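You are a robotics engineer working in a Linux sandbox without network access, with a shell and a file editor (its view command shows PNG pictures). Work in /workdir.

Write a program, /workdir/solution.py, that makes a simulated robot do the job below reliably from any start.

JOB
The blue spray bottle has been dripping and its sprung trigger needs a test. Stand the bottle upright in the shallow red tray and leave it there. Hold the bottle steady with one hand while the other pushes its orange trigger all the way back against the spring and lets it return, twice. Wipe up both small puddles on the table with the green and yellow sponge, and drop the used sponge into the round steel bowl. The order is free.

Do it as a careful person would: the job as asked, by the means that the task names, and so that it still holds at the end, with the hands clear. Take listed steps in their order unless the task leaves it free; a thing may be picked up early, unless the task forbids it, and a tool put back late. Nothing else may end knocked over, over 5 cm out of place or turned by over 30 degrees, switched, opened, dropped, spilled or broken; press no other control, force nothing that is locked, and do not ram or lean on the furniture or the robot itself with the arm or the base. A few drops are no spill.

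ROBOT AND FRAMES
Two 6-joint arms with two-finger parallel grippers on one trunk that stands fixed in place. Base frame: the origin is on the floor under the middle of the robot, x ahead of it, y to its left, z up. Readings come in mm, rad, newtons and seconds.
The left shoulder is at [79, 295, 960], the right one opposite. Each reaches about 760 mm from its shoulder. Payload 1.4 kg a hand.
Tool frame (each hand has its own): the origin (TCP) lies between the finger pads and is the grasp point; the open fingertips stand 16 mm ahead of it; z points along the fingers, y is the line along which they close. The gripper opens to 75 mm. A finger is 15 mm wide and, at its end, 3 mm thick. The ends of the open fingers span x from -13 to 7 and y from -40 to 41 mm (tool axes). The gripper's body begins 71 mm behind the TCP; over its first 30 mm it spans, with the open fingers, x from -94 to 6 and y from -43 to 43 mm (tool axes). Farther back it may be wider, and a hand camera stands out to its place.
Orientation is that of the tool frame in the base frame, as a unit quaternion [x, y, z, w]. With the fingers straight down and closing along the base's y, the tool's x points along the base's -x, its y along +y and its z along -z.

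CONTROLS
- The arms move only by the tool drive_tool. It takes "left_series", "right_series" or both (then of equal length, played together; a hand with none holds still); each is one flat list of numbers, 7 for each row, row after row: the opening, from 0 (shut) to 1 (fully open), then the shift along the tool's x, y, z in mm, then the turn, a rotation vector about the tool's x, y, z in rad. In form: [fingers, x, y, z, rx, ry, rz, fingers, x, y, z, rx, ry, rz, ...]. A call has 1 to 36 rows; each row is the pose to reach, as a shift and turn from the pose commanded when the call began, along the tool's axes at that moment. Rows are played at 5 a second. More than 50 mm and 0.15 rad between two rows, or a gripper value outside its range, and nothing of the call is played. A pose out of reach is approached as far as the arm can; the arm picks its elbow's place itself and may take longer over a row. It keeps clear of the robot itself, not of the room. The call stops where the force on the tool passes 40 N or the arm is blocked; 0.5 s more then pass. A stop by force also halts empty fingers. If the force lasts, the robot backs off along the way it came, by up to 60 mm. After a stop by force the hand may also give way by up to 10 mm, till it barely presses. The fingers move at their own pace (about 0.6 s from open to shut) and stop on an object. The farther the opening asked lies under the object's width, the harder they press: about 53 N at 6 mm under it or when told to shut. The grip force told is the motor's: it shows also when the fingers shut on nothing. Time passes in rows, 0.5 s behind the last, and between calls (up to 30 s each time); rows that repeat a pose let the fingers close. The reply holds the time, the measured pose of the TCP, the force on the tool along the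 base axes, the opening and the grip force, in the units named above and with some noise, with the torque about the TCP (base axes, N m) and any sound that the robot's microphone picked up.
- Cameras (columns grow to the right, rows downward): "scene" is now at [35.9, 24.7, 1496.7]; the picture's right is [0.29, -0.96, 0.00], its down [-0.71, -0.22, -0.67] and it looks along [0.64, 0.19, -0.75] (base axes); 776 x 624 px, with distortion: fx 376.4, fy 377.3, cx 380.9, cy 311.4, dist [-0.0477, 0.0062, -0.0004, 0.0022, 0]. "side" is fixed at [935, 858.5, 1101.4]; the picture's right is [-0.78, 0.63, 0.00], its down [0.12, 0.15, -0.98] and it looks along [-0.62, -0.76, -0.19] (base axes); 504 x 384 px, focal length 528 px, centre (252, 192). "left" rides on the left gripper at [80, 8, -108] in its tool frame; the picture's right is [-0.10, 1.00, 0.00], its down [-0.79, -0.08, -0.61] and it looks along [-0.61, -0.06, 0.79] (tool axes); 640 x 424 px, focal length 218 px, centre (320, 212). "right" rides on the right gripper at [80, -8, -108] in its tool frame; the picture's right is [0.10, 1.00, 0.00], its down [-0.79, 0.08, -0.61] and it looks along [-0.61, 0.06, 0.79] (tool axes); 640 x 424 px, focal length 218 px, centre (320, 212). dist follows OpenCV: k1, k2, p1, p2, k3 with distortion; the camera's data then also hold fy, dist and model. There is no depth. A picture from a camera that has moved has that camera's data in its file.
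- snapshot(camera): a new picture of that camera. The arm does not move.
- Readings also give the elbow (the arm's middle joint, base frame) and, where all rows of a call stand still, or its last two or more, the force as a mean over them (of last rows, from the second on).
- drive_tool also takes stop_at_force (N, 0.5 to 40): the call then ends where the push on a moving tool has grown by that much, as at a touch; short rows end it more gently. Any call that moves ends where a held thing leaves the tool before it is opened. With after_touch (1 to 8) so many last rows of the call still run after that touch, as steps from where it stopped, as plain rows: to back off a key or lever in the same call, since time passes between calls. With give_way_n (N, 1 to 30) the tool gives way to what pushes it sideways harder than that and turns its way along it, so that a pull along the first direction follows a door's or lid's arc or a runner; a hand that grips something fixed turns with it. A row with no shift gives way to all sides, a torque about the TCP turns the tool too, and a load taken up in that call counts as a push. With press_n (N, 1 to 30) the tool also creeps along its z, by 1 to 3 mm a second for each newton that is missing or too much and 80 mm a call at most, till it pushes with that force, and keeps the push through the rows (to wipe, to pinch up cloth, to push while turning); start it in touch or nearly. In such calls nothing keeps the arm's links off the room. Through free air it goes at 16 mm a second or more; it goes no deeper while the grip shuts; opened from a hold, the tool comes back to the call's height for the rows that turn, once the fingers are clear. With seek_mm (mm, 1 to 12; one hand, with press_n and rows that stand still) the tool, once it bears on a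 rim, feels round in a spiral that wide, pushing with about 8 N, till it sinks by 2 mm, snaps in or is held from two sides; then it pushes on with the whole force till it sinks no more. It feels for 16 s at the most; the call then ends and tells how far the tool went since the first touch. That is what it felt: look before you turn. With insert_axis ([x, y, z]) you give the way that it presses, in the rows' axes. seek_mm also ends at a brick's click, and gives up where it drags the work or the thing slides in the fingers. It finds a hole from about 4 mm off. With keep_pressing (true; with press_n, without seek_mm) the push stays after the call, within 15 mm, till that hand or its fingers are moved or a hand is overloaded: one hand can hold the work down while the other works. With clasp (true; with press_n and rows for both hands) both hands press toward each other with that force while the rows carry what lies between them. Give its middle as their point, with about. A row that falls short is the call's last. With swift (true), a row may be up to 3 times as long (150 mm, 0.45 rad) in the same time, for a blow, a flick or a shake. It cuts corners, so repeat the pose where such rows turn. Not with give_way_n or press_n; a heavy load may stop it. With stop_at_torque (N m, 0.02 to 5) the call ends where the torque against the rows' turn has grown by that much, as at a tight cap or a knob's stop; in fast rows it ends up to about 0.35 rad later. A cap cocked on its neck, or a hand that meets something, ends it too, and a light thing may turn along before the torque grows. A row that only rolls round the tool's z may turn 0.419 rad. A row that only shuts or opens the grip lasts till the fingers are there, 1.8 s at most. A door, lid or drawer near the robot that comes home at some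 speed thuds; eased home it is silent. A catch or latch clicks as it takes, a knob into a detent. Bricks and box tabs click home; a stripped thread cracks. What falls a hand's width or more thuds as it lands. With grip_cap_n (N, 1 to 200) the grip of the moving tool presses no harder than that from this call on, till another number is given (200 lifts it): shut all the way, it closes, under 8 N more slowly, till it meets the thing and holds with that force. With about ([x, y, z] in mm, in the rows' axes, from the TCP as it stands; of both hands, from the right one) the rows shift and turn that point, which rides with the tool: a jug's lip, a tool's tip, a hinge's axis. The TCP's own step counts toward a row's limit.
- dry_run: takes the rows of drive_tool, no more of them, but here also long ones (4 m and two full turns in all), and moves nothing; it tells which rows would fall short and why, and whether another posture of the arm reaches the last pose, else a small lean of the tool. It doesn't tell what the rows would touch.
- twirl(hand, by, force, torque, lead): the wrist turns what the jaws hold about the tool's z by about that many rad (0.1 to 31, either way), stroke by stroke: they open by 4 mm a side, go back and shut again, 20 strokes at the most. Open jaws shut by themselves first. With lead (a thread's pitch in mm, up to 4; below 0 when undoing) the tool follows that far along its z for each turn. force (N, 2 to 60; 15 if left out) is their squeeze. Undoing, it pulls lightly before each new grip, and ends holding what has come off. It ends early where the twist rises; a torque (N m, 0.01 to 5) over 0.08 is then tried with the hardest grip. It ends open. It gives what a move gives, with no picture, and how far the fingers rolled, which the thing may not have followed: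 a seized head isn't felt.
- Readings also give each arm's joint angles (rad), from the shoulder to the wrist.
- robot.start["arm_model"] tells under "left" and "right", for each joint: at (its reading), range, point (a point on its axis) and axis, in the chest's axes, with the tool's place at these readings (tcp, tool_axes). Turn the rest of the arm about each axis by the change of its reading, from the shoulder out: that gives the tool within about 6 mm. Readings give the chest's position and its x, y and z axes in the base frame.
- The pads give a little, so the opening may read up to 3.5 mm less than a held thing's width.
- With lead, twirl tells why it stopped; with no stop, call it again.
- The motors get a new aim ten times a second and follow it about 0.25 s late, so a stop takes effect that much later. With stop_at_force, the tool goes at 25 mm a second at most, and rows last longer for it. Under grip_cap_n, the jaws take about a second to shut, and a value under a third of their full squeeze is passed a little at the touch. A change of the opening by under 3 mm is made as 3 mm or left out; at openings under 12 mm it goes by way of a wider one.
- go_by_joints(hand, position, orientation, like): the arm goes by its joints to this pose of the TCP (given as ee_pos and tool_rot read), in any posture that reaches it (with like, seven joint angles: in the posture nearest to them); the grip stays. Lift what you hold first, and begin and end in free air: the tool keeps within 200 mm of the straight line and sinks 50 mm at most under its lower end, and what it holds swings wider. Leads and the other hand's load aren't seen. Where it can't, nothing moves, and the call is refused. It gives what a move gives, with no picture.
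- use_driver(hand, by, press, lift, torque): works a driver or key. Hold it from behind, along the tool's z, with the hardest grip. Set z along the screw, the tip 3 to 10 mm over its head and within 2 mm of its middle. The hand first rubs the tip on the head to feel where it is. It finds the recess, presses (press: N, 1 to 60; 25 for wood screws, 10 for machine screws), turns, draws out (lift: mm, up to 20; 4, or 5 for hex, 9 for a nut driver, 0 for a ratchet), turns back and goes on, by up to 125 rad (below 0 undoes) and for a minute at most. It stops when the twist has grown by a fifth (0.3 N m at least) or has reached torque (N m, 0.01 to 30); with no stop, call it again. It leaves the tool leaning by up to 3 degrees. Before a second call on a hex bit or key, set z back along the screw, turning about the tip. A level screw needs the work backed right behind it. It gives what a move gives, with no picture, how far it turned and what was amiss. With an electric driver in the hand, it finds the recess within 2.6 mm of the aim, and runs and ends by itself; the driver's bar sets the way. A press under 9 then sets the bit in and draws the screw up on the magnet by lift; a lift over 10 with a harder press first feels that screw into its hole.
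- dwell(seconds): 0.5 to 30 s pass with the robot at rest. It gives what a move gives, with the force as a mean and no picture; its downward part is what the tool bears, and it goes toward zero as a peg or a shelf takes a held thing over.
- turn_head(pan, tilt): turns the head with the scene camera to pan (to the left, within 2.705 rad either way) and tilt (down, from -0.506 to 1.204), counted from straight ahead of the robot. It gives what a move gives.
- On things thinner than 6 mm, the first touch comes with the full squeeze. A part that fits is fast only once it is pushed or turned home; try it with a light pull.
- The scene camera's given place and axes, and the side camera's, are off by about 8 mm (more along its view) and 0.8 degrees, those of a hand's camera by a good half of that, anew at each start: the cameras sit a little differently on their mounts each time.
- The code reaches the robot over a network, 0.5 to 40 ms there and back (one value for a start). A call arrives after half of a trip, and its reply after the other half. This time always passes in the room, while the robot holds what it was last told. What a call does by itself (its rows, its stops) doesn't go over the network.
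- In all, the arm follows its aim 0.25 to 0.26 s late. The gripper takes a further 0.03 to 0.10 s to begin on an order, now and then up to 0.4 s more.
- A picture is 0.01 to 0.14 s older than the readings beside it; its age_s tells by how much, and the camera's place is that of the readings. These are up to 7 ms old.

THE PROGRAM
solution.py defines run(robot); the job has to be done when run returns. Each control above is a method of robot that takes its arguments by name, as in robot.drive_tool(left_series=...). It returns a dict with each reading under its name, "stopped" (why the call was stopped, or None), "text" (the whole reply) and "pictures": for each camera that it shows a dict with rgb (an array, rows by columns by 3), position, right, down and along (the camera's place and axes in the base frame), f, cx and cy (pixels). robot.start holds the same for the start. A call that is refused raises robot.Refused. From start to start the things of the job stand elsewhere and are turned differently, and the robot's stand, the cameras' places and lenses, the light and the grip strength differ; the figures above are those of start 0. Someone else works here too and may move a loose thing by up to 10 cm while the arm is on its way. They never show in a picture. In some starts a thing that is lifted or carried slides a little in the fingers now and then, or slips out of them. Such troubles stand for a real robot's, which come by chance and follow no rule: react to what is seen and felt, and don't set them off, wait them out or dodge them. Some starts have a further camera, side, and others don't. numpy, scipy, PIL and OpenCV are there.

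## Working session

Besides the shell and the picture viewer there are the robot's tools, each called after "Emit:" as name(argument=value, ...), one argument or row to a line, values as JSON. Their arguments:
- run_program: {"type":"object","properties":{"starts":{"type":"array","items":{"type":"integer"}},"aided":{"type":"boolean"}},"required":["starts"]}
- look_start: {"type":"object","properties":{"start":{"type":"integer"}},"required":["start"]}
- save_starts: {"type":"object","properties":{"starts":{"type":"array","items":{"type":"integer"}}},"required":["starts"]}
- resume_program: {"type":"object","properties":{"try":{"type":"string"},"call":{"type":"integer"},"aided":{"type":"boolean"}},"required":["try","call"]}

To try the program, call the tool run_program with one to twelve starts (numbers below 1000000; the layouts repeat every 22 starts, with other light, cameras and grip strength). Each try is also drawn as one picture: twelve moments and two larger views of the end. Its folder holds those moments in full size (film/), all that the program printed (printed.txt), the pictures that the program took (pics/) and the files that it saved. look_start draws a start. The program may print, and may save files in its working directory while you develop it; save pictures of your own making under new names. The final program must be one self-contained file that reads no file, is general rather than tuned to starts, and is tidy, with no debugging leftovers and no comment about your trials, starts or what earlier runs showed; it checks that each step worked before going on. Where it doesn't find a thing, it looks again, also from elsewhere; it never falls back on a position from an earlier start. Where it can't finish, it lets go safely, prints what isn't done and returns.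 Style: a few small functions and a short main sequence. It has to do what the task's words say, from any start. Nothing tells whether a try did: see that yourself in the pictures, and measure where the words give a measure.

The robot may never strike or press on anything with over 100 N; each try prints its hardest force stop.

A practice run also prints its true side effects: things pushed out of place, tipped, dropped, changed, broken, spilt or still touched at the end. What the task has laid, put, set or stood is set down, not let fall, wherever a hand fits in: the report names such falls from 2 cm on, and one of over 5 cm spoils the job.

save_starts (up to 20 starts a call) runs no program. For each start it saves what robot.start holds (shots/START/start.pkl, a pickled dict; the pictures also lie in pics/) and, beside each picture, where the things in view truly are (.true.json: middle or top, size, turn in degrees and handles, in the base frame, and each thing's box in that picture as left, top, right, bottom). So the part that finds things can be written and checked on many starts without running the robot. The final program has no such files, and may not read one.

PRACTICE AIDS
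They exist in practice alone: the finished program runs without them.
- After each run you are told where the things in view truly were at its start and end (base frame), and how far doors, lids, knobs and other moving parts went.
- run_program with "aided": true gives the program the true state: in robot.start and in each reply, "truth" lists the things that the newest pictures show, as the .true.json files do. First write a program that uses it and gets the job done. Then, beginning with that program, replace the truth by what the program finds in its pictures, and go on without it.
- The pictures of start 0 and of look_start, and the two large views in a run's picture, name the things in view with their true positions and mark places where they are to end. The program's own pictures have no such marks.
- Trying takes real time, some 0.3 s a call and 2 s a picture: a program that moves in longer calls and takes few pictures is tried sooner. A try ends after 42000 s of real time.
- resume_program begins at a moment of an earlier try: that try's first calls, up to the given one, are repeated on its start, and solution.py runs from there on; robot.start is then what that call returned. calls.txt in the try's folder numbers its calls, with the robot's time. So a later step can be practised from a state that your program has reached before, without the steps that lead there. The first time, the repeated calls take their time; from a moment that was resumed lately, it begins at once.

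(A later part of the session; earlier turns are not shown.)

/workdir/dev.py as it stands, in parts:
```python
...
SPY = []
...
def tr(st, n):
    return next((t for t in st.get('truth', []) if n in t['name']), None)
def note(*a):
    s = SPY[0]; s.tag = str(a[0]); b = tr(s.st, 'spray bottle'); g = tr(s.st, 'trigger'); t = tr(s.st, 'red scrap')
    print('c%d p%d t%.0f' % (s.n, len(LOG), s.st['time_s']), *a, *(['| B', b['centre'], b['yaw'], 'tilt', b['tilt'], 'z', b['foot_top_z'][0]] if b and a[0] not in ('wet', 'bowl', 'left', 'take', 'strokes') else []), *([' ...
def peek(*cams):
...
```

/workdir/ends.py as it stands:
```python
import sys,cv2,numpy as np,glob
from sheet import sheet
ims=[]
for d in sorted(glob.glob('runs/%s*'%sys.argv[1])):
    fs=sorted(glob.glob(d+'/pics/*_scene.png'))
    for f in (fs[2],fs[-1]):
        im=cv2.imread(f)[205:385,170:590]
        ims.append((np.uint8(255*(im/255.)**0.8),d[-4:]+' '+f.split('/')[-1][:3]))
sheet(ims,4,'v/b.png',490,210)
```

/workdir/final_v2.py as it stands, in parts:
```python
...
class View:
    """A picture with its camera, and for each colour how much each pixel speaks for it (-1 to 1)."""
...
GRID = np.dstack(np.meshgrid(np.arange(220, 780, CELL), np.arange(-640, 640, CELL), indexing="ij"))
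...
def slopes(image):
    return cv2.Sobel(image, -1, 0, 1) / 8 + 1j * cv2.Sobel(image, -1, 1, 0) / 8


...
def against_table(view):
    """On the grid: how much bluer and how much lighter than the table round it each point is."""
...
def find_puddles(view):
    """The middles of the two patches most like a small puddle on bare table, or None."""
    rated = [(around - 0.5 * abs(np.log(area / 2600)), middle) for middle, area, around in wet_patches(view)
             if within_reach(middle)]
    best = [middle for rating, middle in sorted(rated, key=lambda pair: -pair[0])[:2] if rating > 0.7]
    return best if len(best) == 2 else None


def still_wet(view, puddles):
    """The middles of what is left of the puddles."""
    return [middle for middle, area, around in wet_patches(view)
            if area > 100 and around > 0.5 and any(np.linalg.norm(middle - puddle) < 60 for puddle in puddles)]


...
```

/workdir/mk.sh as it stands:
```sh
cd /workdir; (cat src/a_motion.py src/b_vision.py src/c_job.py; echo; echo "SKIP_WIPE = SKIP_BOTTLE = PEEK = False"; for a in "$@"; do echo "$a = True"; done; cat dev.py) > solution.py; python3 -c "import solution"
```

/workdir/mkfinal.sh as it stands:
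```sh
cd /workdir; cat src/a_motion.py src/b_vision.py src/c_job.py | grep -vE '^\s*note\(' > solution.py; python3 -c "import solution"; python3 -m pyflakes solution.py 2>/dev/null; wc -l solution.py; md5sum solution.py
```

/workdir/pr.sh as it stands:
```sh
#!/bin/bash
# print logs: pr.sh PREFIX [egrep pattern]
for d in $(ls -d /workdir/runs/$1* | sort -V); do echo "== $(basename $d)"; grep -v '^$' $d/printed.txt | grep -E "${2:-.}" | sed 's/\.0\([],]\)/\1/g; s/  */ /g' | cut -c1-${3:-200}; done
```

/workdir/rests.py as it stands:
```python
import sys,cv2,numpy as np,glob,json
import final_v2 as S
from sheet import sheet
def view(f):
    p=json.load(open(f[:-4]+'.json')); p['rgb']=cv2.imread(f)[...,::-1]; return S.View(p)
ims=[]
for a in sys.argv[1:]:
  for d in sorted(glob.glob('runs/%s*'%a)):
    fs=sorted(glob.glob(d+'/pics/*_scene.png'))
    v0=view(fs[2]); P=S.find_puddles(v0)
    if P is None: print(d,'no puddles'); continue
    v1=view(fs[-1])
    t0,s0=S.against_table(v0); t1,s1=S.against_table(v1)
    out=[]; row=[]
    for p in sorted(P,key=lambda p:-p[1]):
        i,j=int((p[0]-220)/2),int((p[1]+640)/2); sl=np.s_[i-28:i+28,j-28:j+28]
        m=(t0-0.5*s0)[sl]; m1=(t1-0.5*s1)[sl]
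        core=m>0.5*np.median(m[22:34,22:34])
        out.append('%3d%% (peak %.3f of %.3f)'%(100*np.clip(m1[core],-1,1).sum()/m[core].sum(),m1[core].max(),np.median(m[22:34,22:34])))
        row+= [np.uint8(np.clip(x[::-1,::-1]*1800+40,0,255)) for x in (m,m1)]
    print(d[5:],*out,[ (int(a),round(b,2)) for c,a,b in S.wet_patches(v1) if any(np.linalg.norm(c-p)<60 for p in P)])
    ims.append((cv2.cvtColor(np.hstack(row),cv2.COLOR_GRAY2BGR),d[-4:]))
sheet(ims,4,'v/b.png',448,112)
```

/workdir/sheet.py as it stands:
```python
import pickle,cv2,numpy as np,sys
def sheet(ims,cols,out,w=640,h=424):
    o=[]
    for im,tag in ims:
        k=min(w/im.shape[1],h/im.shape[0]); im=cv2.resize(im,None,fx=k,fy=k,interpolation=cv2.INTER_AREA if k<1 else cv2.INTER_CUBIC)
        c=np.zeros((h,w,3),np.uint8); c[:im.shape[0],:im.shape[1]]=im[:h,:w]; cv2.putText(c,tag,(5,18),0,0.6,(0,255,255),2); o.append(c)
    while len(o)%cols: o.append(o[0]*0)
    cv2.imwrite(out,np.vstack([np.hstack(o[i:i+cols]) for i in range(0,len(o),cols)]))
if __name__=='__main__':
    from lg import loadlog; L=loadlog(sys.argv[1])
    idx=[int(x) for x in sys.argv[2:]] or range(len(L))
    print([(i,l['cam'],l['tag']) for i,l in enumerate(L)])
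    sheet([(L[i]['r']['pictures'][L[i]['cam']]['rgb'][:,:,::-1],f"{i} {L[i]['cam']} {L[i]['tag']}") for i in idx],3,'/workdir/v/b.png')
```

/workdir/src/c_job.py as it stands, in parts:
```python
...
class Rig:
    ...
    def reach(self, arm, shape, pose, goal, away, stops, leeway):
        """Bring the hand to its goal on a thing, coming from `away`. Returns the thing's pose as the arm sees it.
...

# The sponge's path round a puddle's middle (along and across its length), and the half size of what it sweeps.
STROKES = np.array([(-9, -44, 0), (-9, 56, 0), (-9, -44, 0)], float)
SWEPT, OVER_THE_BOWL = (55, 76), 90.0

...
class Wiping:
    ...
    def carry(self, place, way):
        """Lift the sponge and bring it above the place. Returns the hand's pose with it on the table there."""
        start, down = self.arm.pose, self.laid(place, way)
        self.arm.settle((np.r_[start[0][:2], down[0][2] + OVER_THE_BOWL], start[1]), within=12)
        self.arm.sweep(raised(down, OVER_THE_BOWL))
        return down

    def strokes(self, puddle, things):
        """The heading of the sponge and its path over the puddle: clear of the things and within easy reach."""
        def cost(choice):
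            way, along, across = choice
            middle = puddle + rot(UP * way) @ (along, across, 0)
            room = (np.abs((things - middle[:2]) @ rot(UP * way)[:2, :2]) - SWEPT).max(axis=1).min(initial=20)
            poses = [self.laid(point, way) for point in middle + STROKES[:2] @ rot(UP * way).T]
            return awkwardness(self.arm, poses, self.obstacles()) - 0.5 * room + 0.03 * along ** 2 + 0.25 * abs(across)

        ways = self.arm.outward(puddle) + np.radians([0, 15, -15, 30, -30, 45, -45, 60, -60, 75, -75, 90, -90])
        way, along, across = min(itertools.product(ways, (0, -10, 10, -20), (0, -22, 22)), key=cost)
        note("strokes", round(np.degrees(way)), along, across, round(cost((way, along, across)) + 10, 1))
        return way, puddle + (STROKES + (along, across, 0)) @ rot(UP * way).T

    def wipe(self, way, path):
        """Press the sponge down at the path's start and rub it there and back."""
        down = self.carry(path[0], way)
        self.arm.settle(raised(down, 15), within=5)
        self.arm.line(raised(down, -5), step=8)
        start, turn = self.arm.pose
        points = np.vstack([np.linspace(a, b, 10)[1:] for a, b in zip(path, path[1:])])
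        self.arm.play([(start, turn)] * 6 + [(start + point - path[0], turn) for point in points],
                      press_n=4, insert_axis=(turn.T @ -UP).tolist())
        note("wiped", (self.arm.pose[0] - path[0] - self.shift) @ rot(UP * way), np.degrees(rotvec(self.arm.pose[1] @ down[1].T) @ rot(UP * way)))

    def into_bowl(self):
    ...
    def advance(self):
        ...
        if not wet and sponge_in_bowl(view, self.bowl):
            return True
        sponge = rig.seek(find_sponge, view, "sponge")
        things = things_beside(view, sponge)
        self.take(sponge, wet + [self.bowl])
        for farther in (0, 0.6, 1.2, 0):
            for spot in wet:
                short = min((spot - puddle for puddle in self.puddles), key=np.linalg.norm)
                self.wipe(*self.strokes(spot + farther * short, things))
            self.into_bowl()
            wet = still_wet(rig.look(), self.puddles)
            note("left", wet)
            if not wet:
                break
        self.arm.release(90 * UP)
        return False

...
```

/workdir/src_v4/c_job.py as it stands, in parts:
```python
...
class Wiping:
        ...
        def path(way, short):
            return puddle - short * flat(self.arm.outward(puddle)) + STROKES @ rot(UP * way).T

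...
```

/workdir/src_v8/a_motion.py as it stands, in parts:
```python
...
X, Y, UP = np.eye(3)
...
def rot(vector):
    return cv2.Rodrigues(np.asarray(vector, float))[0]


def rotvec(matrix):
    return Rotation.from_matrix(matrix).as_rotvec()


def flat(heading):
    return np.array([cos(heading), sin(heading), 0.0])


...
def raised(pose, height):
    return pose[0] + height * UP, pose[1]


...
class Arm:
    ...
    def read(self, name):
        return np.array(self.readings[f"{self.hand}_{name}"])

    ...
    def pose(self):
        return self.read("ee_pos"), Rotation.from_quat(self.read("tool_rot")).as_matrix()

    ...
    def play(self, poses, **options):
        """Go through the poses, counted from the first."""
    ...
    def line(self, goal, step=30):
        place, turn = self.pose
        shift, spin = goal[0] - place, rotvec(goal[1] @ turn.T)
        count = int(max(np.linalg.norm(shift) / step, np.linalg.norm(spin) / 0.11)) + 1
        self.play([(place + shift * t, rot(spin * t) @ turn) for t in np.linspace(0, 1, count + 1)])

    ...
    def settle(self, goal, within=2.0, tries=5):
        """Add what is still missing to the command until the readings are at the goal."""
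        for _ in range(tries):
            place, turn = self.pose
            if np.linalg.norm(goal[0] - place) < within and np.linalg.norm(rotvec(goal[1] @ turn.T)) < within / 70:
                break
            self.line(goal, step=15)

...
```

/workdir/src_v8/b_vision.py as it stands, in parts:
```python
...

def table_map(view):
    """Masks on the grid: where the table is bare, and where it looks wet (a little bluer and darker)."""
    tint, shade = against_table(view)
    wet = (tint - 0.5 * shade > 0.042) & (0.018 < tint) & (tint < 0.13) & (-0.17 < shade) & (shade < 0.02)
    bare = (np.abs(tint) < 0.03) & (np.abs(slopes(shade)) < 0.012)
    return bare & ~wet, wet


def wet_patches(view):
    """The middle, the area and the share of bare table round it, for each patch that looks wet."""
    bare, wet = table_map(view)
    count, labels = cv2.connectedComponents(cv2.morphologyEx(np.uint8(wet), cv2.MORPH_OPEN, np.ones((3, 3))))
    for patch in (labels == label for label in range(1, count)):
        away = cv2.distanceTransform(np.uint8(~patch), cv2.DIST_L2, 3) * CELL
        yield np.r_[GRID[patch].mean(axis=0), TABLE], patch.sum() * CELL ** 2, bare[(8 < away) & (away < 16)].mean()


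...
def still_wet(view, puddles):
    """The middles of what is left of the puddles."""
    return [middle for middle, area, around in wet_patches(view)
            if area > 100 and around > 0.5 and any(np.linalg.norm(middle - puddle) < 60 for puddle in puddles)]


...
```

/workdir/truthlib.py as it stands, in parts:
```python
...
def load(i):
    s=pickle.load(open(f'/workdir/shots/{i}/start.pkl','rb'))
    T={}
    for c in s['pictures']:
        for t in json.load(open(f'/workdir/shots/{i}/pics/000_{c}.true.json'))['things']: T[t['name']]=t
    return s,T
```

```bash
cd /workdir
cat > t56.py <<'E'
# wetness statistics round the puddles in every later scene picture
import sys,cv2,numpy as np,glob,json
import final_v2 as S
def view(f):
    p=json.load(open(f[:-4]+'.json')); p['rgb']=cv2.imread(f)[...,::-1]; return S.View(p)
def patches(v,least):
    tint,shade=S.against_table(v)
    wet=(tint-0.5*shade>least)&(0.43*least<tint)&(tint<0.13)&(-0.17<shade)&(shade<0.02)
    bare=(np.abs(tint)<0.03)&(np.abs(S.slopes(shade))<0.012)&~wet
    n,lab=cv2.connectedComponents(cv2.morphologyEx(np.uint8(wet),cv2.MORPH_OPEN,np.ones((3,3))))
    for l in range(1,n):
        patch=lab==l; c=np.r_[S.GRID[patch].mean(axis=0),760]
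        if min(np.linalg.norm(c-p) for p in P)>60: continue
        away=cv2.distanceTransform(np.uint8(~patch),cv2.DIST_L2,3)*2
        yield c,patch.sum()*4,bare[(8<away)&(away<16)].mean()
for a in sys.argv[1:]:
  for d in sorted(glob.glob('runs/%s*'%a)):
    fs=sorted(glob.glob(d+'/pics/*_scene.png'))
    P=S.find_puddles(view(fs[2]))
    if P is None: continue
    o=[]
    for f in fs[4:6]:
        v=view(f)
        o.append(' / '.join(' '.join('%d@%d,%.1f'%(ar,min(np.linalg.norm(c-p) for p in P),b) for c,ar,b in patches(v,least) if b>0.5) for least in (0.042,0.028,0.022)))
    if any(x.strip(' /') for x in o): print(d[5:],' || '.join(o))
E
python3 t56.py 032_ 033_ 035_ 037_ 040_ 041_
```

```text
032_start2003  /  / 120@23,0.9 ||  /  / 
032_start2012 2784@0,1.0 2788@0,1.0 / 3104@0,1.0 3108@0,1.0 / 3276@0,1.0 3284@0,1.0 || 2780@0,1.0 2816@0,1.0 / 3044@0,1.0 3148@0,1.0 / 3228@0,1.0 3324@0,1.0
033_start2012 224@22,0.9 / 332@22,1.0 / 408@21,1.0 || 252@21,0.9 / 372@21,1.0 / 436@21,1.0
033_start2017  / 80@21,0.9 / 156@20,0.9 ||  / 128@20,0.9 / 248@21,0.9
033_start2023 420@18,0.9 / 544@18,1.0 / 656@19,1.0 ||  /  / 
035_start3022  /  / 36@13,1.0 ||  /  / 
040_start3025  /  /  ||  /  / 48@21,0.9
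040_start3029  / 48@21,0.9 / 100@22,0.9 ||  / 116@23,1.0 / 200@22,1.0
040_start3035 452@17,0.9 / 628@17,0.9 / 744@16,0.9 ||  /  / 
041_start3015 468@18,0.8 / 592@18,0.8 / 672@17,0.8 ||  /  / 
041_start3035 100@22,0.9 / 180@22,1.0 / 240@23,1.0 || 64@22,0.9 / 152@22,0.9 / 224@23,0.9
```

```bash
cd /workdir && python3 - <<'E'
p='src/b_vision.py'; s=open(p).read()
def rep(a,b):
    global s
    assert s.count(a)==1,a
    s=s.replace(a,b)
rep('''def table_map(view):
    """Masks on the grid: where the table is bare, and where it looks wet (a little bluer and darker)."""
    tint, shade = against_table(view)
    wet = (tint - 0.5 * shade > 0.042) & (0.018 < tint) & (tint < 0.13) & (-0.17 < shade) & (shade < 0.02)''',
'''def table_map(view, faintest=0.042):
    """Masks on the grid: where the table is bare, and where it looks wet (a little bluer and darker)."""
    tint, shade = against_table(view)
    wet = (np.minimum(tint - 0.5 * shade, 2.3 * tint) > faintest) & (tint < 0.13) & (-0.17 < shade) & (shade < 0.02)''')
rep('''def wet_patches(view):
    """The middle, the area and the share of bare table round it, for each patch that looks wet."""
    bare, wet = table_map(view)''','''def wet_patches(view, faintest=0.042):
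    """The middle, the area and the share of bare table round it, for each patch that looks wet."""
    bare, wet = table_map(view, faintest)''')
rep('''    """The middles of what is left of the puddles."""
    return [middle for middle, area, around in wet_patches(view)
            if area > 100 and around > 0.5 and any(np.linalg.norm(middle - puddle) < 60 for puddle in puddles)]''',
'''    """The middles of what is left of the puddles, faint traces included."""
    return [middle for middle, area, around in wet_patches(view, faintest=0.025)
            if area > 50 and around > 0.5 and any(np.linalg.norm(middle - puddle) < 45 for puddle in puddles)]''')
open(p,'w').write(s)

p='src/c_job.py'; s=open(p).read()
rep('''# The sponge's path round a puddle's middle (along and across its length), and the half size of what it sweeps.
STROKES = np.array([(-9, -44, 0), (-9, 56, 0), (-9, -44, 0)], float)
SWEPT, OVER_THE_BOWL = (55, 76), 90.0''','''# A stroke's ends from a puddle's middle (along and across the sponge's length), and the half size of what it sweeps.
STROKE = np.array([(-9, -40, 0), (-9, 40, 0)], float)
SWEPT, OVER_THE_BOWL = (55, 74), 90.0''')
rep('''    def strokes(self, puddle, things):
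        """The heading of the sponge and its path over the puddle: clear of the things and within easy reach."""''',
'''    def stroke(self, puddle, things):
        """The sponge's heading and the ends of its way over the puddle: clear of the things and within easy reach."""''')
rep('''for point in middle + STROKES[:2] @ rot(UP * way).T]''','''for point in middle + STROKE @ rot(UP * way).T]''')
rep('''0.03 * along ** 2 + 0.25 * abs(across)''','''0.03 * along ** 2 + 0.6 * abs(across)''')
rep('''(0, -10, 10, -20), (0, -22, 22))''','''(0, -10, 10, -20), (0, -12, 12))''')
rep('''(STROKES + (along, across, 0))''','''(STROKE + (along, across, 0))''')
rep('''    def wipe(self, way, path):
        """Press the sponge down at the path's start and rub it there and back."""
        down = self.carry(path[0], way)
        self.arm.settle(raised(down, 15), within=5)
        self.arm.line(raised(down, -5), step=8)
        start, turn = self.arm.pose
        points = np.vstack([np.linspace(a, b, 10)[1:] for a, b in zip(path, path[1:])])
        self.arm.play([(start, turn)] * 6 + [(start + point - path[0], turn) for point in points],
                      press_n=4, insert_axis=(turn.T @ -UP).tolist())
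        note("wiped", (self.arm.pose[0] - path[0] - self.shift) @ rot(UP * way), np.degrees(rotvec(self.arm.pose[1] @ down[1].T) @ rot(UP * way)))
''','''    def wipe(self, way, ends):
        """Press the sponge down and rub it there and back, going for each end twice, as the soft arm falls short."""
        down, across = self.carry(ends[0], way), flat(way + pi / 2)
        self.arm.settle(raised(down, 15), within=5)
        self.arm.line(raised(down, -5), step=8)
        for end in ends[[0, 1, 1, 0, 0]]:
            place, turn = self.arm.pose
            missing = (end + self.shift - place) @ across
            self.arm.play([(place + step * across, turn) for step in np.linspace(0, missing, 8)],
                          press_n=4, insert_axis=(turn.T @ -UP).tolist())
            note("rub", (self.arm.pose[0] - ends.mean(axis=0) - self.shift) @ rot(UP * way), np.degrees(rotvec(self.arm.pose[1] @ down[1].T) @ rot(UP * way)), (np.array((tr(SPY[0].st, "sponge") or {"centre": [0, 0, 0]})["centre"]) - ends.mean(axis=0)) @ rot(UP * way), self.arm.read("ft_force"))
''')
rep('self.wipe(*self.strokes(spot','self.wipe(*self.stroke(spot')
open(p,'w').write(s)
E
bash mk.sh SKIP_BOTTLE; sed -i "s/'take', 'strokes')/'take', 'strokes', 'rub')/" dev.py; bash mk.sh SKIP_BOTTLE
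```

```text
(no output)
```

Emit:
run_program(
  starts=[3025,3029,3035,3015,3032],
  aided=true,
)

```text
start 3025: the program ran to its end; ended at 84 s after 64 calls; force stops 0; side effects: none; picture: runs/042_start3025/film.png
truly, at the start (base frame, mm): spray bottle middle [434.0, -348.0, 872.0], turned -13.0 degrees; red scrap tray middle [391.0, -81.0, 771.0], turned 85.0 degrees; glass cleaner bottle trigger middle [404.0, -341.0, 940.0], turned to -0.0 degrees (shut 0.0, open 20.0); sponge middle [445.0, 199.0, 776.0]; rinse bowl middle [459.0, 372.0, 791.0], turned -92.0 degrees; steel dish middle [450.0, -550.0, 771.0], turned -90.0 degrees; pierced flasher leaf middle [451.0, -550.0, 765.0], turned -88.0 degrees; spoilt leaf middle [372.0, -80.0, 765.0], turned -82.0 degrees; spoilt leaf middle [408.0, -83.0, 765.0], turned 93.0 degrees
truly, at the end (base frame, mm): spray bottle middle [434.0, -348.0, 872.0], turned -13.0 degrees; red scrap tray middle [391.0, -81.0, 771.0], turned 85.0 degrees; glass cleaner bottle trigger middle [404.0, -341.0, 940.0], turned to -0.0 degrees (shut 0.0, open 20.0); sponge middle [456.0, 369.0, 780.0]; rinse bowl middle [459.0, 372.0, 791.0], turned -92.0 degrees; steel dish middle [450.0, -550.0, 771.0], turned -90.0 degrees; pierced flasher leaf middle [451.0, -550.0, 765.0], turned -88.0 degrees
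truly, parts that move: glass cleaner bottle trigger turns from 0 (shut) to 20 (open) degrees: -0 at the start, -0 to -0 on the way, -0 at the end

start 3029: the program ran to its end; ended at 87 s after 66 calls; force stops 0; side effects: none; picture: runs/042_start3029/film.png
truly, at the start (base frame, mm): spray bottle middle [403.0, -262.0, 872.0], turned 37.0 degrees; red scrap tray middle [438.0, -123.0, 771.0], turned 48.0 degrees; glass cleaner bottle trigger middle [379.0, -280.0, 940.0], turned to -0.0 degrees (shut 0.0, open 20.0); sponge middle [428.0, 154.0, 776.0]; rinse bowl middle [489.0, 387.0, 791.0], turned 76.0 degrees; steel dish middle [450.0, -550.0, 771.0], turned -90.0 degrees; pierced flasher leaf middle [451.0, -550.0, 765.0], turned -88.0 degrees; spoilt leaf middle [424.0, -111.0, 765.0], turned -119.0 degrees; spoilt leaf middle [451.0, -135.0, 765.0], turned 56.0 degrees
truly, at the end (base frame, mm): spray bottle middle [403.0, -262.0, 872.0], turned 37.0 degrees; red scrap tray middle [438.0, -123.0, 771.0], turned 48.0 degrees; glass cleaner bottle trigger middle [379.0, -280.0, 940.0], turned to -0.0 degrees (shut 0.0, open 20.0); sponge middle [490.0, 377.0, 781.0]; rinse bowl middle [489.0, 387.0, 791.0], turned 76.0 degrees; steel dish middle [450.0, -550.0, 771.0], turned -90.0 degrees; pierced flasher leaf middle [451.0, -550.0, 765.0], turned -88.0 degrees
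truly, parts that move: glass cleaner bottle trigger turns from 0 (shut) to 20 (open) degrees: -0 at the start, -0 to -0 on the way, -0 at the end; right tackle box latch turns from 0 (shut) to 80 (open) degrees: -0 at the start, -0 to -0 on the way, -0 at the end; left tackle box latch turns from 0 (shut) to 80 (open) degrees: -0 at the start, -0 to -0 on the way, -0 at the end

start 3035: the program ran to its end; ended at 81 s after 62 calls; force stops 0; side effects: none; picture: runs/042_start3035/film.png
truly, at the start (base frame, mm): spray bottle middle [482.0, -333.0, 872.0], turned -86.0 degrees; red scrap tray middle [506.0, -119.0, 771.0], turned 14.0 degrees; glass cleaner bottle trigger middle [480.0, -302.0, 940.0], turned to -0.0 degrees (shut 0.0, open 20.0); sponge middle [375.0, 177.0, 776.0]; rinse bowl middle [477.0, 359.0, 791.0], turned 106.0 degrees; steel dish middle [450.0, -550.0, 771.0], turned -90.0 degrees; pierced flasher leaf middle [451.0, -550.0, 765.0], turned -88.0 degrees; spoilt leaf middle [501.0, -101.0, 765.0], turned -152.0 degrees; spoilt leaf middle [510.0, -136.0, 765.0], turned 22.0 degrees
truly, at the end (base frame, mm): spray bottle middle [482.0, -333.0, 872.0], turned -86.0 degrees; red scrap tray middle [506.0, -119.0, 771.0], turned 14.0 degrees; glass cleaner bottle trigger middle [480.0, -302.0, 940.0], turned to -0.0 degrees (shut 0.0, open 20.0); sponge middle [475.0, 340.0, 784.0]; rinse bowl middle [477.0, 359.0, 791.0], turned 106.0 degrees; steel dish middle [450.0, -550.0, 771.0], turned -90.0 degrees; pierced flasher leaf middle [451.0, -550.0, 765.0], turned -88.0 degrees
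truly, parts that move: glass cleaner bottle trigger turns from 0 (shut) to 20 (open) degrees: -0 at the start, -0 to -0 on the way, -0 at the end

start 3015: the program ran to its end; ended at 87 s after 66 calls; force stops 0; side effects: none; picture: runs/042_start3015/film.png
truly, at the start (base frame, mm): spray bottle middle [453.0, -205.0, 872.0], turned -164.0 degrees; red scrap tray middle [473.0, -83.0, 771.0], turned 156.0 degrees; glass cleaner bottle trigger middle [483.0, -196.0, 940.0], turned to -0.0 degrees (shut 0.0, open 20.0); sponge middle [405.0, 180.0, 776.0]; rinse bowl middle [435.0, 344.0, 791.0], turned 175.0 degrees; steel dish middle [450.0, -550.0, 771.0], turned -90.0 degrees; pierced flasher leaf middle [451.0, -550.0, 765.0], turned -88.0 degrees; spoilt leaf middle [480.0, -67.0, 765.0], turned 164.0 degrees; spoilt leaf middle [466.0, -100.0, 765.0], turned -11.0 degrees
truly, at the end (base frame, mm): spray bottle middle [453.0, -205.0, 872.0], turned -164.0 degrees; red scrap tray middle [473.0, -83.0, 771.0], turned 156.0 degrees; glass cleaner bottle trigger middle [483.0, -196.0, 940.0], turned to -0.0 degrees (shut 0.0, open 20.0); sponge middle [435.0, 343.0, 780.0]; rinse bowl middle [435.0, 344.0, 791.0], turned 175.0 degrees; steel dish middle [450.0, -550.0, 771.0], turned -90.0 degrees; pierced flasher leaf middle [451.0, -550.0, 765.0], turned -88.0 degrees
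truly, parts that move: glass cleaner bottle trigger turns from 0 (shut) to 20 (open) degrees: -0 at the start, -0 to -0 on the way, -0 at the end

start 3032: the program ran to its end; ended at 91 s after 67 calls; force stops 0; side effects: none; picture: runs/042_start3032/film.png
truly, at the start (base frame, mm): spray bottle middle [407.0, -364.0, 872.0], turned -103.0 degrees; red scrap tray middle [460.0, -197.0, 771.0], turned 108.0 degrees; glass cleaner bottle trigger middle [414.0, -334.0, 940.0], turned to -0.0 degrees (shut 0.0, open 20.0); sponge middle [317.0, 162.0, 776.0]; rinse bowl middle [435.0, 378.0, 791.0], turned -118.0 degrees; steel dish middle [400.0, -550.0, 771.0], turned -90.0 degrees; pierced flasher leaf middle [401.0, -550.0, 765.0], turned -88.0 degrees; spoilt leaf middle [442.0, -203.0, 765.0], turned -59.0 degrees; spoilt leaf middle [476.0, -192.0, 765.0], turned 116.0 degrees; iron stand middle [595.0, -555.0, 787.0], turned -90.0 degrees; marker pen middle [616.0, -44.0, 779.0], turned -169.0 degrees
truly, at the end (base frame, mm): spray bottle middle [407.0, -364.0, 872.0], turned -103.0 degrees; red scrap tray middle [460.0, -197.0, 771.0], turned 108.0 degrees; glass cleaner bottle trigger middle [414.0, -334.0, 940.0], turned to -0.0 degrees (shut 0.0, open 20.0); sponge middle [439.0, 381.0, 781.0]; rinse bowl middle [435.0, 378.0, 791.0], turned -118.0 degrees; steel dish middle [400.0, -550.0, 771.0], turned -90.0 degrees; pierced flasher leaf middle [401.0, -550.0, 765.0], turned -88.0 degrees; spoilt leaf middle [442.0, -203.0, 765.0], turned -59.0 degrees; spoilt leaf middle [476.0, -192.0, 765.0], turned 116.0 degrees
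truly, parts that move: glass cleaner bottle trigger turns from 0 (shut) to 20 (open) degrees: -0 at the start, -0 to -0 on the way, -0 at the end; right tackle box latch turns from 0 (shut) to 80 (open) degrees: -0 at the start, -0 to -0 on the way, -0 at the end; left tackle box latch turns from 0 (shut) to 80 (open) degrees: -0 at the start, -0 to -0 on the way, -0 at the end
```

```bash
cd /workdir && ./pr.sh 042_ "strokes|rub|left \[a" 130 | sed -E 's/^c[0-9]+ p[0-9]+ t[0-9]+ //; s/\.[0-9]//g' && python3 rests.py 042_
```

```text
== 042_start3015
strokes 16 0 -12 7
rub [ 3 -42 20] [-0 -0 0] [ 6 -37 16. ] [-0 0 5]
rub [16 0 18] [-7 -4 -2] [18 -1. 17. ] [ 5 -8 5]
rub [20 38 18] [-7 -5 -2] [22 36 17. ] [ 5 -5 4]
rub [18 26 16] [ 4. -3 1] [23 34 16. ] [-10 7 12]
rub [ 16 -44 18] [ 3 -3 1] [ 23 -36 17. ] [-7 5. 6. ]
strokes -93 -10 0 6
rub [ 1 -39 22] [ 0 -0 -0] [ -6 -39 17. ] [-1 0 5]
rub [ 6 24 19] [-2 -1 -0] [ 0 22 16. ] [-7 2 4]
rub [ 7 39 19] [-2 -1 -0] [ 2. 36 16. ] [-8 2. 5]
rub [10 26 20] [10 -3 -0] [ 2 32 17. ] [ 8 -0 4]
rub [ 15 -39 20] [11. -3 -0] [ 7. -32 17. ] [ 9 -2. 4]
== 042_start3025
strokes -94 -10 0 8
rub [ 2 -38 24] [ 0 -0 -0] [-17. -34 17. ] [-1 1 7]
rub [ 5 19 22] [-3 -1. 0] [-9 19 16. ] [-10 2 5]
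rub [ 6 40 22] [-3 -1. 0] [-7 40 16. ] [-9 2 6]
rub [11 18 21] [ 8 -3 -0] [-6 27 16. ] [3 0 5]
rub [ 15 -36 20] [ 9 -4 -0] [ -2 -27 16. ] [ 5 -0 4]
strokes -1 0 0 1
rub [ 3. -40 23] [ 0. -0 0] [ 4 -25 17. ] [-2 0 6. ]
rub [20 16 19] [-4 -4 -1] [23 25 16. ] [ 3 -4 5. ]
rub [23 35 18] [-4 -5 -1] [26 44 16. ] [ 3 -5 6]
rub [23 18 18] [ 3 -4 2] [27 38 16. ] [-6 6 9]
rub [ 21 -51. 20. ] [ 2 -4 2] [ 26 -30 16. ] [-4 5 5]
== 042_start3029
strokes -77 0 0 0
rub [ 4 -38 30] [ 0 -1 -0] [ -1 -48. 17. ] [-0 0 7. ]
rub [ 9 20 28] [-3 -2 -1] [ 8 5 17. ] [-6 1. 5]
rub [10 39 28] [-3 -2 -1] [ 9 22 17. ] [-7 0 6. ]
rub [16 19 28] [ 8 -5 0] [11 15 16. ] [6 1 6]
rub [ 26 -39. 28] [ 9 -7 0] [ 22 -40. 16. ] [7 0 4]
strokes 1 0 0 0
rub [ 5 -41 31] [-0 -1 0] [ -7 -42 17. ] [-1 -1. 6]
rub [22 14. 28] [-4 -6. -2] [10 5 16. ] [ 3. -5 5]
rub [26 40 28] [-4 -7 -2] [15 31 16. ] [ 2 -5 4]
rub [27 16 25] [ 3 -6 3] [16 22 16. ] [-6 6 9]
rub [ 25 -48 28] [ 2. -6 2] [ 16 -41 16. ] [-2 5 7]
== 042_start3032
strokes 30 0 0 2
rub [ 3 -41 23] [-0 -0 -0. ] [ 8 -39 16. ] [-0 -0 4]
rub [17. 4 18] [-7 -4 -0] [22 1 16. ] [ 4 -5 5]
rub [23 38 17] [-8 -5 -0] [28 35. 16. ] [ 4 -5 5]
rub [21 22 17] [ 4 -4 0] [29 30. 16. ] [-2 4 13]
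rub [ 15 -41 20] [ 3 -3 0] [ 25. -34 16. ] [-6 5 7]
strokes -36 0 0 0
rub [ 1 -40 25. ] [-0 -0 -0] [ 0 -37 17. ] [-2 1 5. ]
rub [11 26 22] [-2 -2 -1] [12 25 16. ] [-7 -0 6]
rub [11 37 20] [-2 -2 -1] [13 36 16. ] [-5 -0 6]
rub [16 -4 20] [ 3 -3 1. ] [17 4 16. ] [-1 7. 8]
rub [ 18 -41 21] [ 3. -4 0] [ 19 -33 16. ] [2 4. 5]
== 042_start3035
strokes 15 0 -12 16
rub [ 2 -41 28] [-0 -0 -0] [ 9 -42 16. ] [-0 -0 6]
rub [16 7 26] [-6 -4 -1] [24 -0 16. ] [ 6 -6 5]
rub [20 33 27] [-7 -5 -2] [28 23 17. ] [ 4 -6 5]
rub [20 16 22] [ 1 -3 1] [30 19 16. ] [-6 5 11]
rub [ 20 -35 24] [ 3 -4 1] [ 31 -29 16. ] [-8 7 6]
strokes 11 0 0 0
rub [ -0 -41 27] [0. 0. 0] [ 11 -35 16. ] [-4. 2 6]
rub [12 -3 27] [-8 -4 -1] [24 -5 16. ] [ 1 -7 6]
rub [19 40 27] [-8 -5 -1] [32 36 17. ] [ 1 -6 4]
rub [18 24 23] [ 4 -3 1] [32 33. 16. ] [-5 8 13]
rub [ 13 -43 25] [ 3. -3 1] [ 29 -33 16. ] [-6 9 5]
042_start3015   0% (peak 0.015 of 0.114)   0% (peak 0.009 of 0.125) []
042_start3025   0% (peak 0.005 of 0.101)   0% (peak 0.080 of 0.100) []
042_start3029   1% (peak 0.019 of 0.114)   0% (peak 0.010 of 0.121) []
042_start3032   0% (peak 0.006 of 0.113)   1% (peak 0.006 of 0.101) []
042_start3035   1% (peak 0.013 of 0.125)   1% (peak 0.005 of 0.118) []
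```

```bash
cd /workdir && sed -i 's/STROKE = np.array(\[(-9, -40, 0), (-9, 40, 0)\], float)/STROKE = np.array([(-13, -40, 0), (-13, 40, 0)], float)/' src/c_job.py && grep -n "^STROKE" src/c_job.py && bash mkfinal.sh && awk 'length>120' solution.py | wc -l && cp solution.py final_v3.py && cp -r src src_v9
```

```text
101:STROKE = np.array([(-13, -40, 0), (-13, 40, 0)], float)
1120 solution.py
d70bccb38e338327bdfee0f04a168e23  solution.py
0
```

Emit:
run_program(
  starts=[3036,3037,3038,3039,3040,3041,3042,3043,3044,3045,3046],
)

```text
start 3036: the program ran to its end; ended at 186 s after 159 calls; force stops 0; side effects: none; picture: runs/043_start3036/film.png
truly, at the start (base frame, mm): spray bottle middle [420.0, -103.0, 872.0], turned -177.0 degrees; red scrap tray middle [555.0, -55.0, 771.0], turned -110.0 degrees; glass cleaner bottle trigger middle [451.0, -101.0, 940.0], turned to -0.0 degrees (shut 0.0, open 20.0); sponge middle [469.0, 268.0, 776.0]; rinse bowl middle [536.0, 453.0, 791.0], turned 124.0 degrees; steel dish middle [500.0, -500.0, 771.0], turned -90.0 degrees; pierced flasher leaf middle [501.0, -500.0, 765.0], turned -88.0 degrees; spoilt leaf middle [539.0, -49.0, 765.0], turned -102.0 degrees
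truly, at the end (base frame, mm): spray bottle middle [562.0, -44.0, 877.0], turned -115.0 degrees; red scrap tray middle [555.0, -55.0, 771.0], turned -110.0 degrees; glass cleaner bottle trigger middle [575.0, -16.0, 945.0], turned to -0.0 degrees (shut 0.0, open 20.0); sponge middle [531.0, 458.0, 781.0]; rinse bowl middle [536.0, 453.0, 791.0], turned 124.0 degrees; steel dish middle [500.0, -500.0, 771.0], turned -90.0 degrees; pierced flasher leaf middle [501.0, -500.0, 765.0], turned -88.0 degrees
truly, parts that move: glass cleaner bottle trigger turns from 0 (shut) to 20 (open) degrees: -0 at the start, -0 to 20 on the way, -0 at the end; left tackle box latch turns from 0 (shut) to 80 (open) degrees: -0 at the start, -0 to -0 on the way, -0 at the end

start 3037: the program ran to its end; ended at 172 s after 142 calls; force stops 0; side effects: none; picture: runs/043_start3037/film.png
truly, at the start (base frame, mm): spray bottle middle [453.0, -205.0, 872.0], turned -164.0 degrees; red scrap tray middle [473.0, -83.0, 771.0], turned 156.0 degrees; glass cleaner bottle trigger middle [483.0, -196.0, 940.0], turned to -0.0 degrees (shut 0.0, open 20.0); sponge middle [405.0, 180.0, 776.0]; rinse bowl middle [435.0, 344.0, 791.0], turned 175.0 degrees; steel dish middle [450.0, -550.0, 771.0], turned -90.0 degrees; pierced flasher leaf middle [451.0, -550.0, 765.0], turned -88.0 degrees; spoilt leaf middle [480.0, -67.0, 765.0], turned 164.0 degrees; spoilt leaf middle [466.0, -100.0, 765.0], turned -11.0 degrees
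truly, at the end (base frame, mm): spray bottle middle [483.0, -89.0, 877.0], turned 156.0 degrees; red scrap tray middle [473.0, -83.0, 771.0], turned 156.0 degrees; glass cleaner bottle trigger middle [511.0, -101.0, 945.0], turned to -0.0 degrees (shut 0.0, open 20.0); sponge middle [426.0, 332.0, 783.0]; rinse bowl middle [435.0, 344.0, 791.0], turned 175.0 degrees; steel dish middle [450.0, -550.0, 771.0], turned -90.0 degrees; pierced flasher leaf middle [451.0, -550.0, 765.0], turned -88.0 degrees
truly, parts that move: glass cleaner bottle trigger turns from 0 (shut) to 20 (open) degrees: -0 at the start, -0 to 20 on the way, -0 at the end

start 3038: the program ran to its end; ended at 181 s after 154 calls; force stops 0; side effects: none; picture: runs/043_start3038/film.png
truly, at the start (base frame, mm): spray bottle middle [516.0, -228.0, 872.0], turned 164.0 degrees; red scrap tray middle [507.0, -100.0, 771.0], turned -159.0 degrees; glass cleaner bottle trigger middle [546.0, -236.0, 940.0], turned to -0.0 degrees (shut 0.0, open 20.0); sponge middle [356.0, 116.0, 776.0]; rinse bowl middle [442.0, 424.0, 791.0], turned -62.0 degrees; steel dish middle [450.0, -550.0, 771.0], turned -90.0 degrees; pierced flasher leaf middle [451.0, -550.0, 765.0], turned -88.0 degrees; spoilt leaf middle [501.0, -84.0, 765.0], turned -151.0 degrees; spoilt leaf middle [514.0, -117.0, 765.0], turned 34.0 degrees
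truly, at the end (base frame, mm): spray bottle middle [534.0, -89.0, 877.0], turned -160.0 degrees; red scrap tray middle [509.0, -99.0, 771.0], turned -159.0 degrees; glass cleaner bottle trigger middle [562.0, -78.0, 945.0], turned to -0.0 degrees (shut 0.0, open 20.0); sponge middle [454.0, 423.0, 783.0]; rinse bowl middle [442.0, 424.0, 791.0], turned -62.0 degrees; steel dish middle [450.0, -550.0, 771.0], turned -90.0 degrees; pierced flasher leaf middle [451.0, -550.0, 765.0], turned -88.0 degrees
truly, parts that move: glass cleaner bottle trigger turns from 0 (shut) to 20 (open) degrees: -0 at the start, -0 to 20 on the way, -0 at the end; left tackle box latch turns from 0 (shut) to 80 (open) degrees: -0 at the start, -0 to -0 on the way, -0 at the end

start 3039: the program ran to its end; ended at 190 s after 162 calls; force stops 0; side effects: none; picture: runs/043_start3039/film.png
truly, at the start (base frame, mm): spray bottle middle [443.0, -241.0, 872.0], turned -76.0 degrees; red scrap tray middle [445.0, -55.0, 771.0], turned -23.0 degrees; glass cleaner bottle trigger middle [436.0, -211.0, 940.0], turned to -0.0 degrees (shut 0.0, open 20.0); sponge middle [358.0, 232.0, 776.0]; rinse bowl middle [446.0, 446.0, 791.0], turned -47.0 degrees; steel dish middle [450.0, -500.0, 771.0], turned -90.0 degrees; pierced flasher leaf middle [451.0, -500.0, 765.0], turned -88.0 degrees; spoilt leaf middle [452.0, -38.0, 765.0], turned 171.0 degrees; spoilt leaf middle [438.0, -71.0, 765.0], turned -15.0 degrees; iron stand middle [645.0, -505.0, 787.0], turned -90.0 degrees
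truly, at the end (base frame, mm): spray bottle middle [456.0, -58.0, 877.0], turned 158.0 degrees; red scrap tray middle [445.0, -55.0, 771.0], turned -23.0 degrees; glass cleaner bottle trigger middle [484.0, -70.0, 945.0], turned to -0.0 degrees (shut 0.0, open 20.0); sponge middle [445.0, 449.0, 780.0]; rinse bowl middle [446.0, 446.0, 791.0], turned -47.0 degrees; steel dish middle [450.0, -500.0, 771.0], turned -90.0 degrees; pierced flasher leaf middle [451.0, -500.0, 765.0], turned -88.0 degrees
truly, parts that move: glass cleaner bottle trigger turns from 0 (shut) to 20 (open) degrees: -0 at the start, -0 to 20 on the way, -0 at the end

start 3040: the program ran to its end; ended at 173 s after 143 calls; force stops 0; side effects: none; picture: runs/043_start3040/film.png
truly, at the start (base frame, mm): spray bottle middle [364.0, -263.0, 872.0], turned 76.0 degrees; red scrap tray middle [423.0, -53.0, 771.0], turned 62.0 degrees; glass cleaner bottle trigger middle [357.0, -293.0, 940.0], turned to -0.0 degrees (shut 0.0, open 20.0); sponge middle [400.0, 237.0, 776.0]; rinse bowl middle [438.0, 485.0, 791.0], turned 173.0 degrees; spoilt leaf middle [406.0, -45.0, 765.0], turned -105.0 degrees; spoilt leaf middle [438.0, -61.0, 765.0], turned 70.0 degrees
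truly, at the end (base frame, mm): spray bottle middle [429.0, -49.0, 877.0], turned 73.0 degrees; red scrap tray middle [424.0, -52.0, 771.0], turned 62.0 degrees; glass cleaner bottle trigger middle [420.0, -78.0, 945.0], turned to -0.0 degrees (shut 0.0, open 20.0); sponge middle [442.0, 475.0, 782.0]; rinse bowl middle [438.0, 485.0, 791.0], turned 173.0 degrees; steel dish middle [450.0, -500.0, 771.0], turned -90.0 degrees; pierced flasher leaf middle [451.0, -500.0, 765.0], turned -88.0 degrees
truly, parts that move: glass cleaner bottle trigger turns from 0 (shut) to 20 (open) degrees: -0 at the start, -0 to 20 on the way, -0 at the end

start 3041: the program ran to its end; ended at 223 s after 196 calls; force stops 0; side effects: none; picture: runs/043_start3041/film.png
truly, at the start (base frame, mm): spray bottle middle [444.0, -352.0, 872.0], turned -90.0 degrees; red scrap tray middle [435.0, -86.0, 771.0], turned 141.0 degrees; glass cleaner bottle trigger middle [444.0, -321.0, 940.0], turned to -0.0 degrees (shut 0.0, open 20.0); sponge middle [422.0, 163.0, 776.0]; rinse bowl middle [501.0, 357.0, 791.0], turned 170.0 degrees; steel dish middle [450.0, -550.0, 771.0], turned -90.0 degrees; pierced flasher leaf middle [451.0, -550.0, 765.0], turned -88.0 degrees; spoilt leaf middle [446.0, -73.0, 765.0], turned 149.0 degrees; spoilt leaf middle [423.0, -101.0, 765.0], turned -26.0 degrees
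truly, at the end (base frame, mm): spray bottle middle [435.0, -87.0, 877.0], turned -38.0 degrees; red scrap tray middle [435.0, -86.0, 771.0], turned 141.0 degrees; glass cleaner bottle trigger middle [411.0, -68.0, 945.0], turned to -0.0 degrees (shut 0.0, open 20.0); sponge middle [501.0, 362.0, 780.0]; rinse bowl middle [501.0, 357.0, 791.0], turned 170.0 degrees; steel dish middle [450.0, -550.0, 771.0], turned -90.0 degrees; pierced flasher leaf middle [451.0, -550.0, 765.0], turned -88.0 degrees
truly, parts that move: glass cleaner bottle trigger turns from 0 (shut) to 20 (open) degrees: -0 at the start, -0 to 20 on the way, -0 at the end

start 3042: the program ran to its end; ended at 172 s after 141 calls; force stops 0; side effects: none; picture: runs/043_start3042/film.png
truly, at the start (base frame, mm): spray bottle middle [368.0, -321.0, 872.0], turned 87.0 degrees; red scrap tray middle [373.0, -153.0, 771.0], turned 162.0 degrees; glass cleaner bottle trigger middle [366.0, -351.0, 940.0], turned to -0.0 degrees (shut 0.0, open 20.0); sponge middle [388.0, 119.0, 776.0]; rinse bowl middle [410.0, 340.0, 791.0], turned 168.0 degrees; spoilt leaf middle [367.0, -171.0, 765.0], turned -5.0 degrees; spoilt leaf middle [378.0, -137.0, 765.0], turned 170.0 degrees; marker pen middle [616.0, -94.0, 779.0], turned -169.0 degrees; marker cap middle [625.0, -146.0, 780.0], turned -169.0 degrees
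truly, at the end (base frame, mm): spray bottle middle [379.0, -149.0, 877.0], turned -8.0 degrees; red scrap tray middle [374.0, -152.0, 771.0], turned 162.0 degrees; glass cleaner bottle trigger middle [349.0, -145.0, 945.0], turned to -0.0 degrees (shut 0.0, open 20.0); sponge middle [414.0, 352.0, 783.0]; rinse bowl middle [410.0, 340.0, 791.0], turned 168.0 degrees; steel dish middle [400.0, -600.0, 771.0], turned -90.0 degrees; pierced flasher leaf middle [401.0, -600.0, 765.0], turned -88.0 degrees; spoilt leaf middle [368.0, -170.0, 764.0], turned -5.0 degrees; spoilt leaf middle [379.0, -136.0, 764.0], turned 170.0 degrees
truly, parts that move: glass cleaner bottle trigger turns from 0 (shut) to 20 (open) degrees: -0 at the start, -0 to 20 on the way, -0 at the end; left tackle box latch turns from 0 (shut) to 80 (open) degrees: -0 at the start, -0 to -0 on the way, -0 at the end

start 3043: the program ran to its end; ended at 194 s after 166 calls; force stops 0; side effects: none; picture: runs/043_start3043/film.png
truly, at the start (base frame, mm): spray bottle middle [452.0, -404.0, 872.0], turned 90.0 degrees; red scrap tray middle [496.0, -139.0, 771.0], turned 99.0 degrees; glass cleaner bottle trigger middle [452.0, -434.0, 940.0], turned to -0.0 degrees (shut 0.0, open 20.0); sponge middle [455.0, 145.0, 776.0]; rinse bowl middle [479.0, 317.0, 791.0], turned -157.0 degrees; steel dish middle [500.0, -600.0, 771.0], turned -90.0 degrees; pierced flasher leaf middle [501.0, -600.0, 765.0], turned -88.0 degrees; spoilt leaf middle [478.0, -142.0, 765.0], turned -68.0 degrees; spoilt leaf middle [513.0, -136.0, 765.0], turned 107.0 degrees
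truly, at the end (base frame, mm): spray bottle middle [507.0, -119.0, 877.0], turned -93.0 degrees; red scrap tray middle [497.0, -138.0, 771.0], turned 99.0 degrees; glass cleaner bottle trigger middle [509.0, -88.0, 945.0], turned to -0.0 degrees (shut 0.0, open 20.0); sponge middle [477.0, 324.0, 781.0]; rinse bowl middle [479.0, 317.0, 791.0], turned -157.0 degrees; steel dish middle [500.0, -600.0, 771.0], turned -90.0 degrees; pierced flasher leaf middle [501.0, -600.0, 765.0], turned -88.0 degrees
truly, parts that move: glass cleaner bottle trigger turns from 0 (shut) to 20 (open) degrees: -0 at the start, -0 to 20 on the way, -0 at the end

start 3044: the program ran to its end; ended at 171 s after 143 calls; force stops 0; side effects: none; picture: runs/043_start3044/film.png
truly, at the start (base frame, mm): spray bottle middle [440.0, -346.0, 872.0], turned 66.0 degrees; red scrap tray middle [410.0, -84.0, 771.0], turned -11.0 degrees; glass cleaner bottle trigger middle [427.0, -374.0, 940.0], turned to -0.0 degrees (shut 0.0, open 20.0); sponge middle [389.0, 169.0, 776.0]; rinse bowl middle [454.0, 399.0, 791.0], turned -176.0 degrees; steel dish middle [450.0, -550.0, 771.0], turned -90.0 degrees; pierced flasher leaf middle [451.0, -550.0, 765.0], turned -88.0 degrees; spoilt leaf middle [413.0, -66.0, 765.0], turned -178.0 degrees; spoilt leaf middle [407.0, -101.0, 765.0], turned -3.0 degrees
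truly, at the end (base frame, mm): spray bottle middle [417.0, -89.0, 877.0], turned -1.0 degrees; red scrap tray middle [412.0, -83.0, 771.0], turned -11.0 degrees; glass cleaner bottle trigger middle [386.0, -88.0, 945.0], turned to -0.0 degrees (shut 0.0, open 20.0); sponge middle [457.0, 401.0, 780.0]; rinse bowl middle [454.0, 399.0, 791.0], turned -176.0 degrees; steel dish middle [450.0, -550.0, 771.0], turned -90.0 degrees; pierced flasher leaf middle [451.0, -550.0, 765.0], turned -88.0 degrees
truly, parts that move: glass cleaner bottle trigger turns from 0 (shut) to 20 (open) degrees: -0 at the start, -0 to 20 on the way, -0 at the end; left tackle box latch turns from 0 (shut) to 80 (open) degrees: -0 at the start, -0 to -0 on the way, -0 at the end

start 3045: the program ran to its end; ended at 172 s after 144 calls; force stops 0; side effects: none; picture: runs/043_start3045/film.png
truly, at the start (base frame, mm): spray bottle middle [501.0, -222.0, 872.0], turned 71.0 degrees; red scrap tray middle [385.0, -79.0, 771.0], turned 15.0 degrees; glass cleaner bottle trigger middle [492.0, -251.0, 940.0], turned to -0.0 degrees (shut 0.0, open 20.0); sponge middle [393.0, 215.0, 776.0]; rinse bowl middle [446.0, 374.0, 791.0], turned -161.0 degrees; steel dish middle [450.0, -550.0, 771.0], turned -90.0 degrees; pierced flasher leaf middle [451.0, -550.0, 765.0], turned -88.0 degrees; spoilt leaf middle [380.0, -61.0, 765.0], turned -152.0 degrees; spoilt leaf middle [390.0, -96.0, 765.0], turned 23.0 degrees
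truly, at the end (base frame, mm): spray bottle middle [393.0, -69.0, 877.0], turned 19.0 degrees; red scrap tray middle [386.0, -79.0, 771.0], turned 15.0 degrees; glass cleaner bottle trigger middle [364.0, -79.0, 945.0], turned to -0.0 degrees (shut 0.0, open 20.0); sponge middle [444.0, 380.0, 781.0]; rinse bowl middle [446.0, 374.0, 791.0], turned -161.0 degrees; steel dish middle [450.0, -550.0, 771.0], turned -90.0 degrees; pierced flasher leaf middle [451.0, -550.0, 765.0], turned -88.0 degrees
truly, parts that move: glass cleaner bottle trigger turns from 0 (shut) to 20 (open) degrees: -0 at the start, -0 to 20 on the way, -0 at the end

start 3046: the program ran to its end; ended at 190 s after 166 calls; force stops 0; side effects: none; picture: runs/043_start3046/film.png
truly, at the start (base frame, mm): spray bottle middle [461.0, -340.0, 872.0], turned 1.0 degrees; red scrap tray middle [417.0, -115.0, 771.0], turned -149.0 degrees; glass cleaner bottle trigger middle [431.0, -341.0, 940.0], turned to -0.0 degrees (shut 0.0, open 20.0); sponge middle [393.0, 173.0, 776.0]; rinse bowl middle [408.0, 343.0, 791.0], turned 98.0 degrees; steel dish middle [450.0, -550.0, 771.0], turned -90.0 degrees; pierced flasher leaf middle [451.0, -550.0, 765.0], turned -88.0 degrees; spoilt leaf middle [408.0, -100.0, 765.0], turned -141.0 degrees; spoilt leaf middle [427.0, -131.0, 765.0], turned 44.0 degrees
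truly, at the end (base frame, mm): spray bottle middle [417.0, -117.0, 877.0], turned 34.0 degrees; red scrap tray middle [417.0, -115.0, 771.0], turned -149.0 degrees; glass cleaner bottle trigger middle [392.0, -134.0, 945.0], turned to -0.0 degrees (shut 0.0, open 20.0); sponge middle [409.0, 327.0, 783.0]; rinse bowl middle [408.0, 343.0, 791.0], turned 98.0 degrees; steel dish middle [450.0, -550.0, 771.0], turned -90.0 degrees; pierced flasher leaf middle [451.0, -550.0, 765.0], turned -88.0 degrees; spoilt leaf middle [427.0, -131.0, 764.0], turned 44.0 degrees; spoilt leaf middle [408.0, -100.0, 764.0], turned -141.0 degrees
truly, parts that move: glass cleaner bottle trigger turns from 0 (shut) to 20 (open) degrees: -0 at the start, -0 to 20 on the way, -0 at the end
trouble: the thing is no longer where it was seen
```

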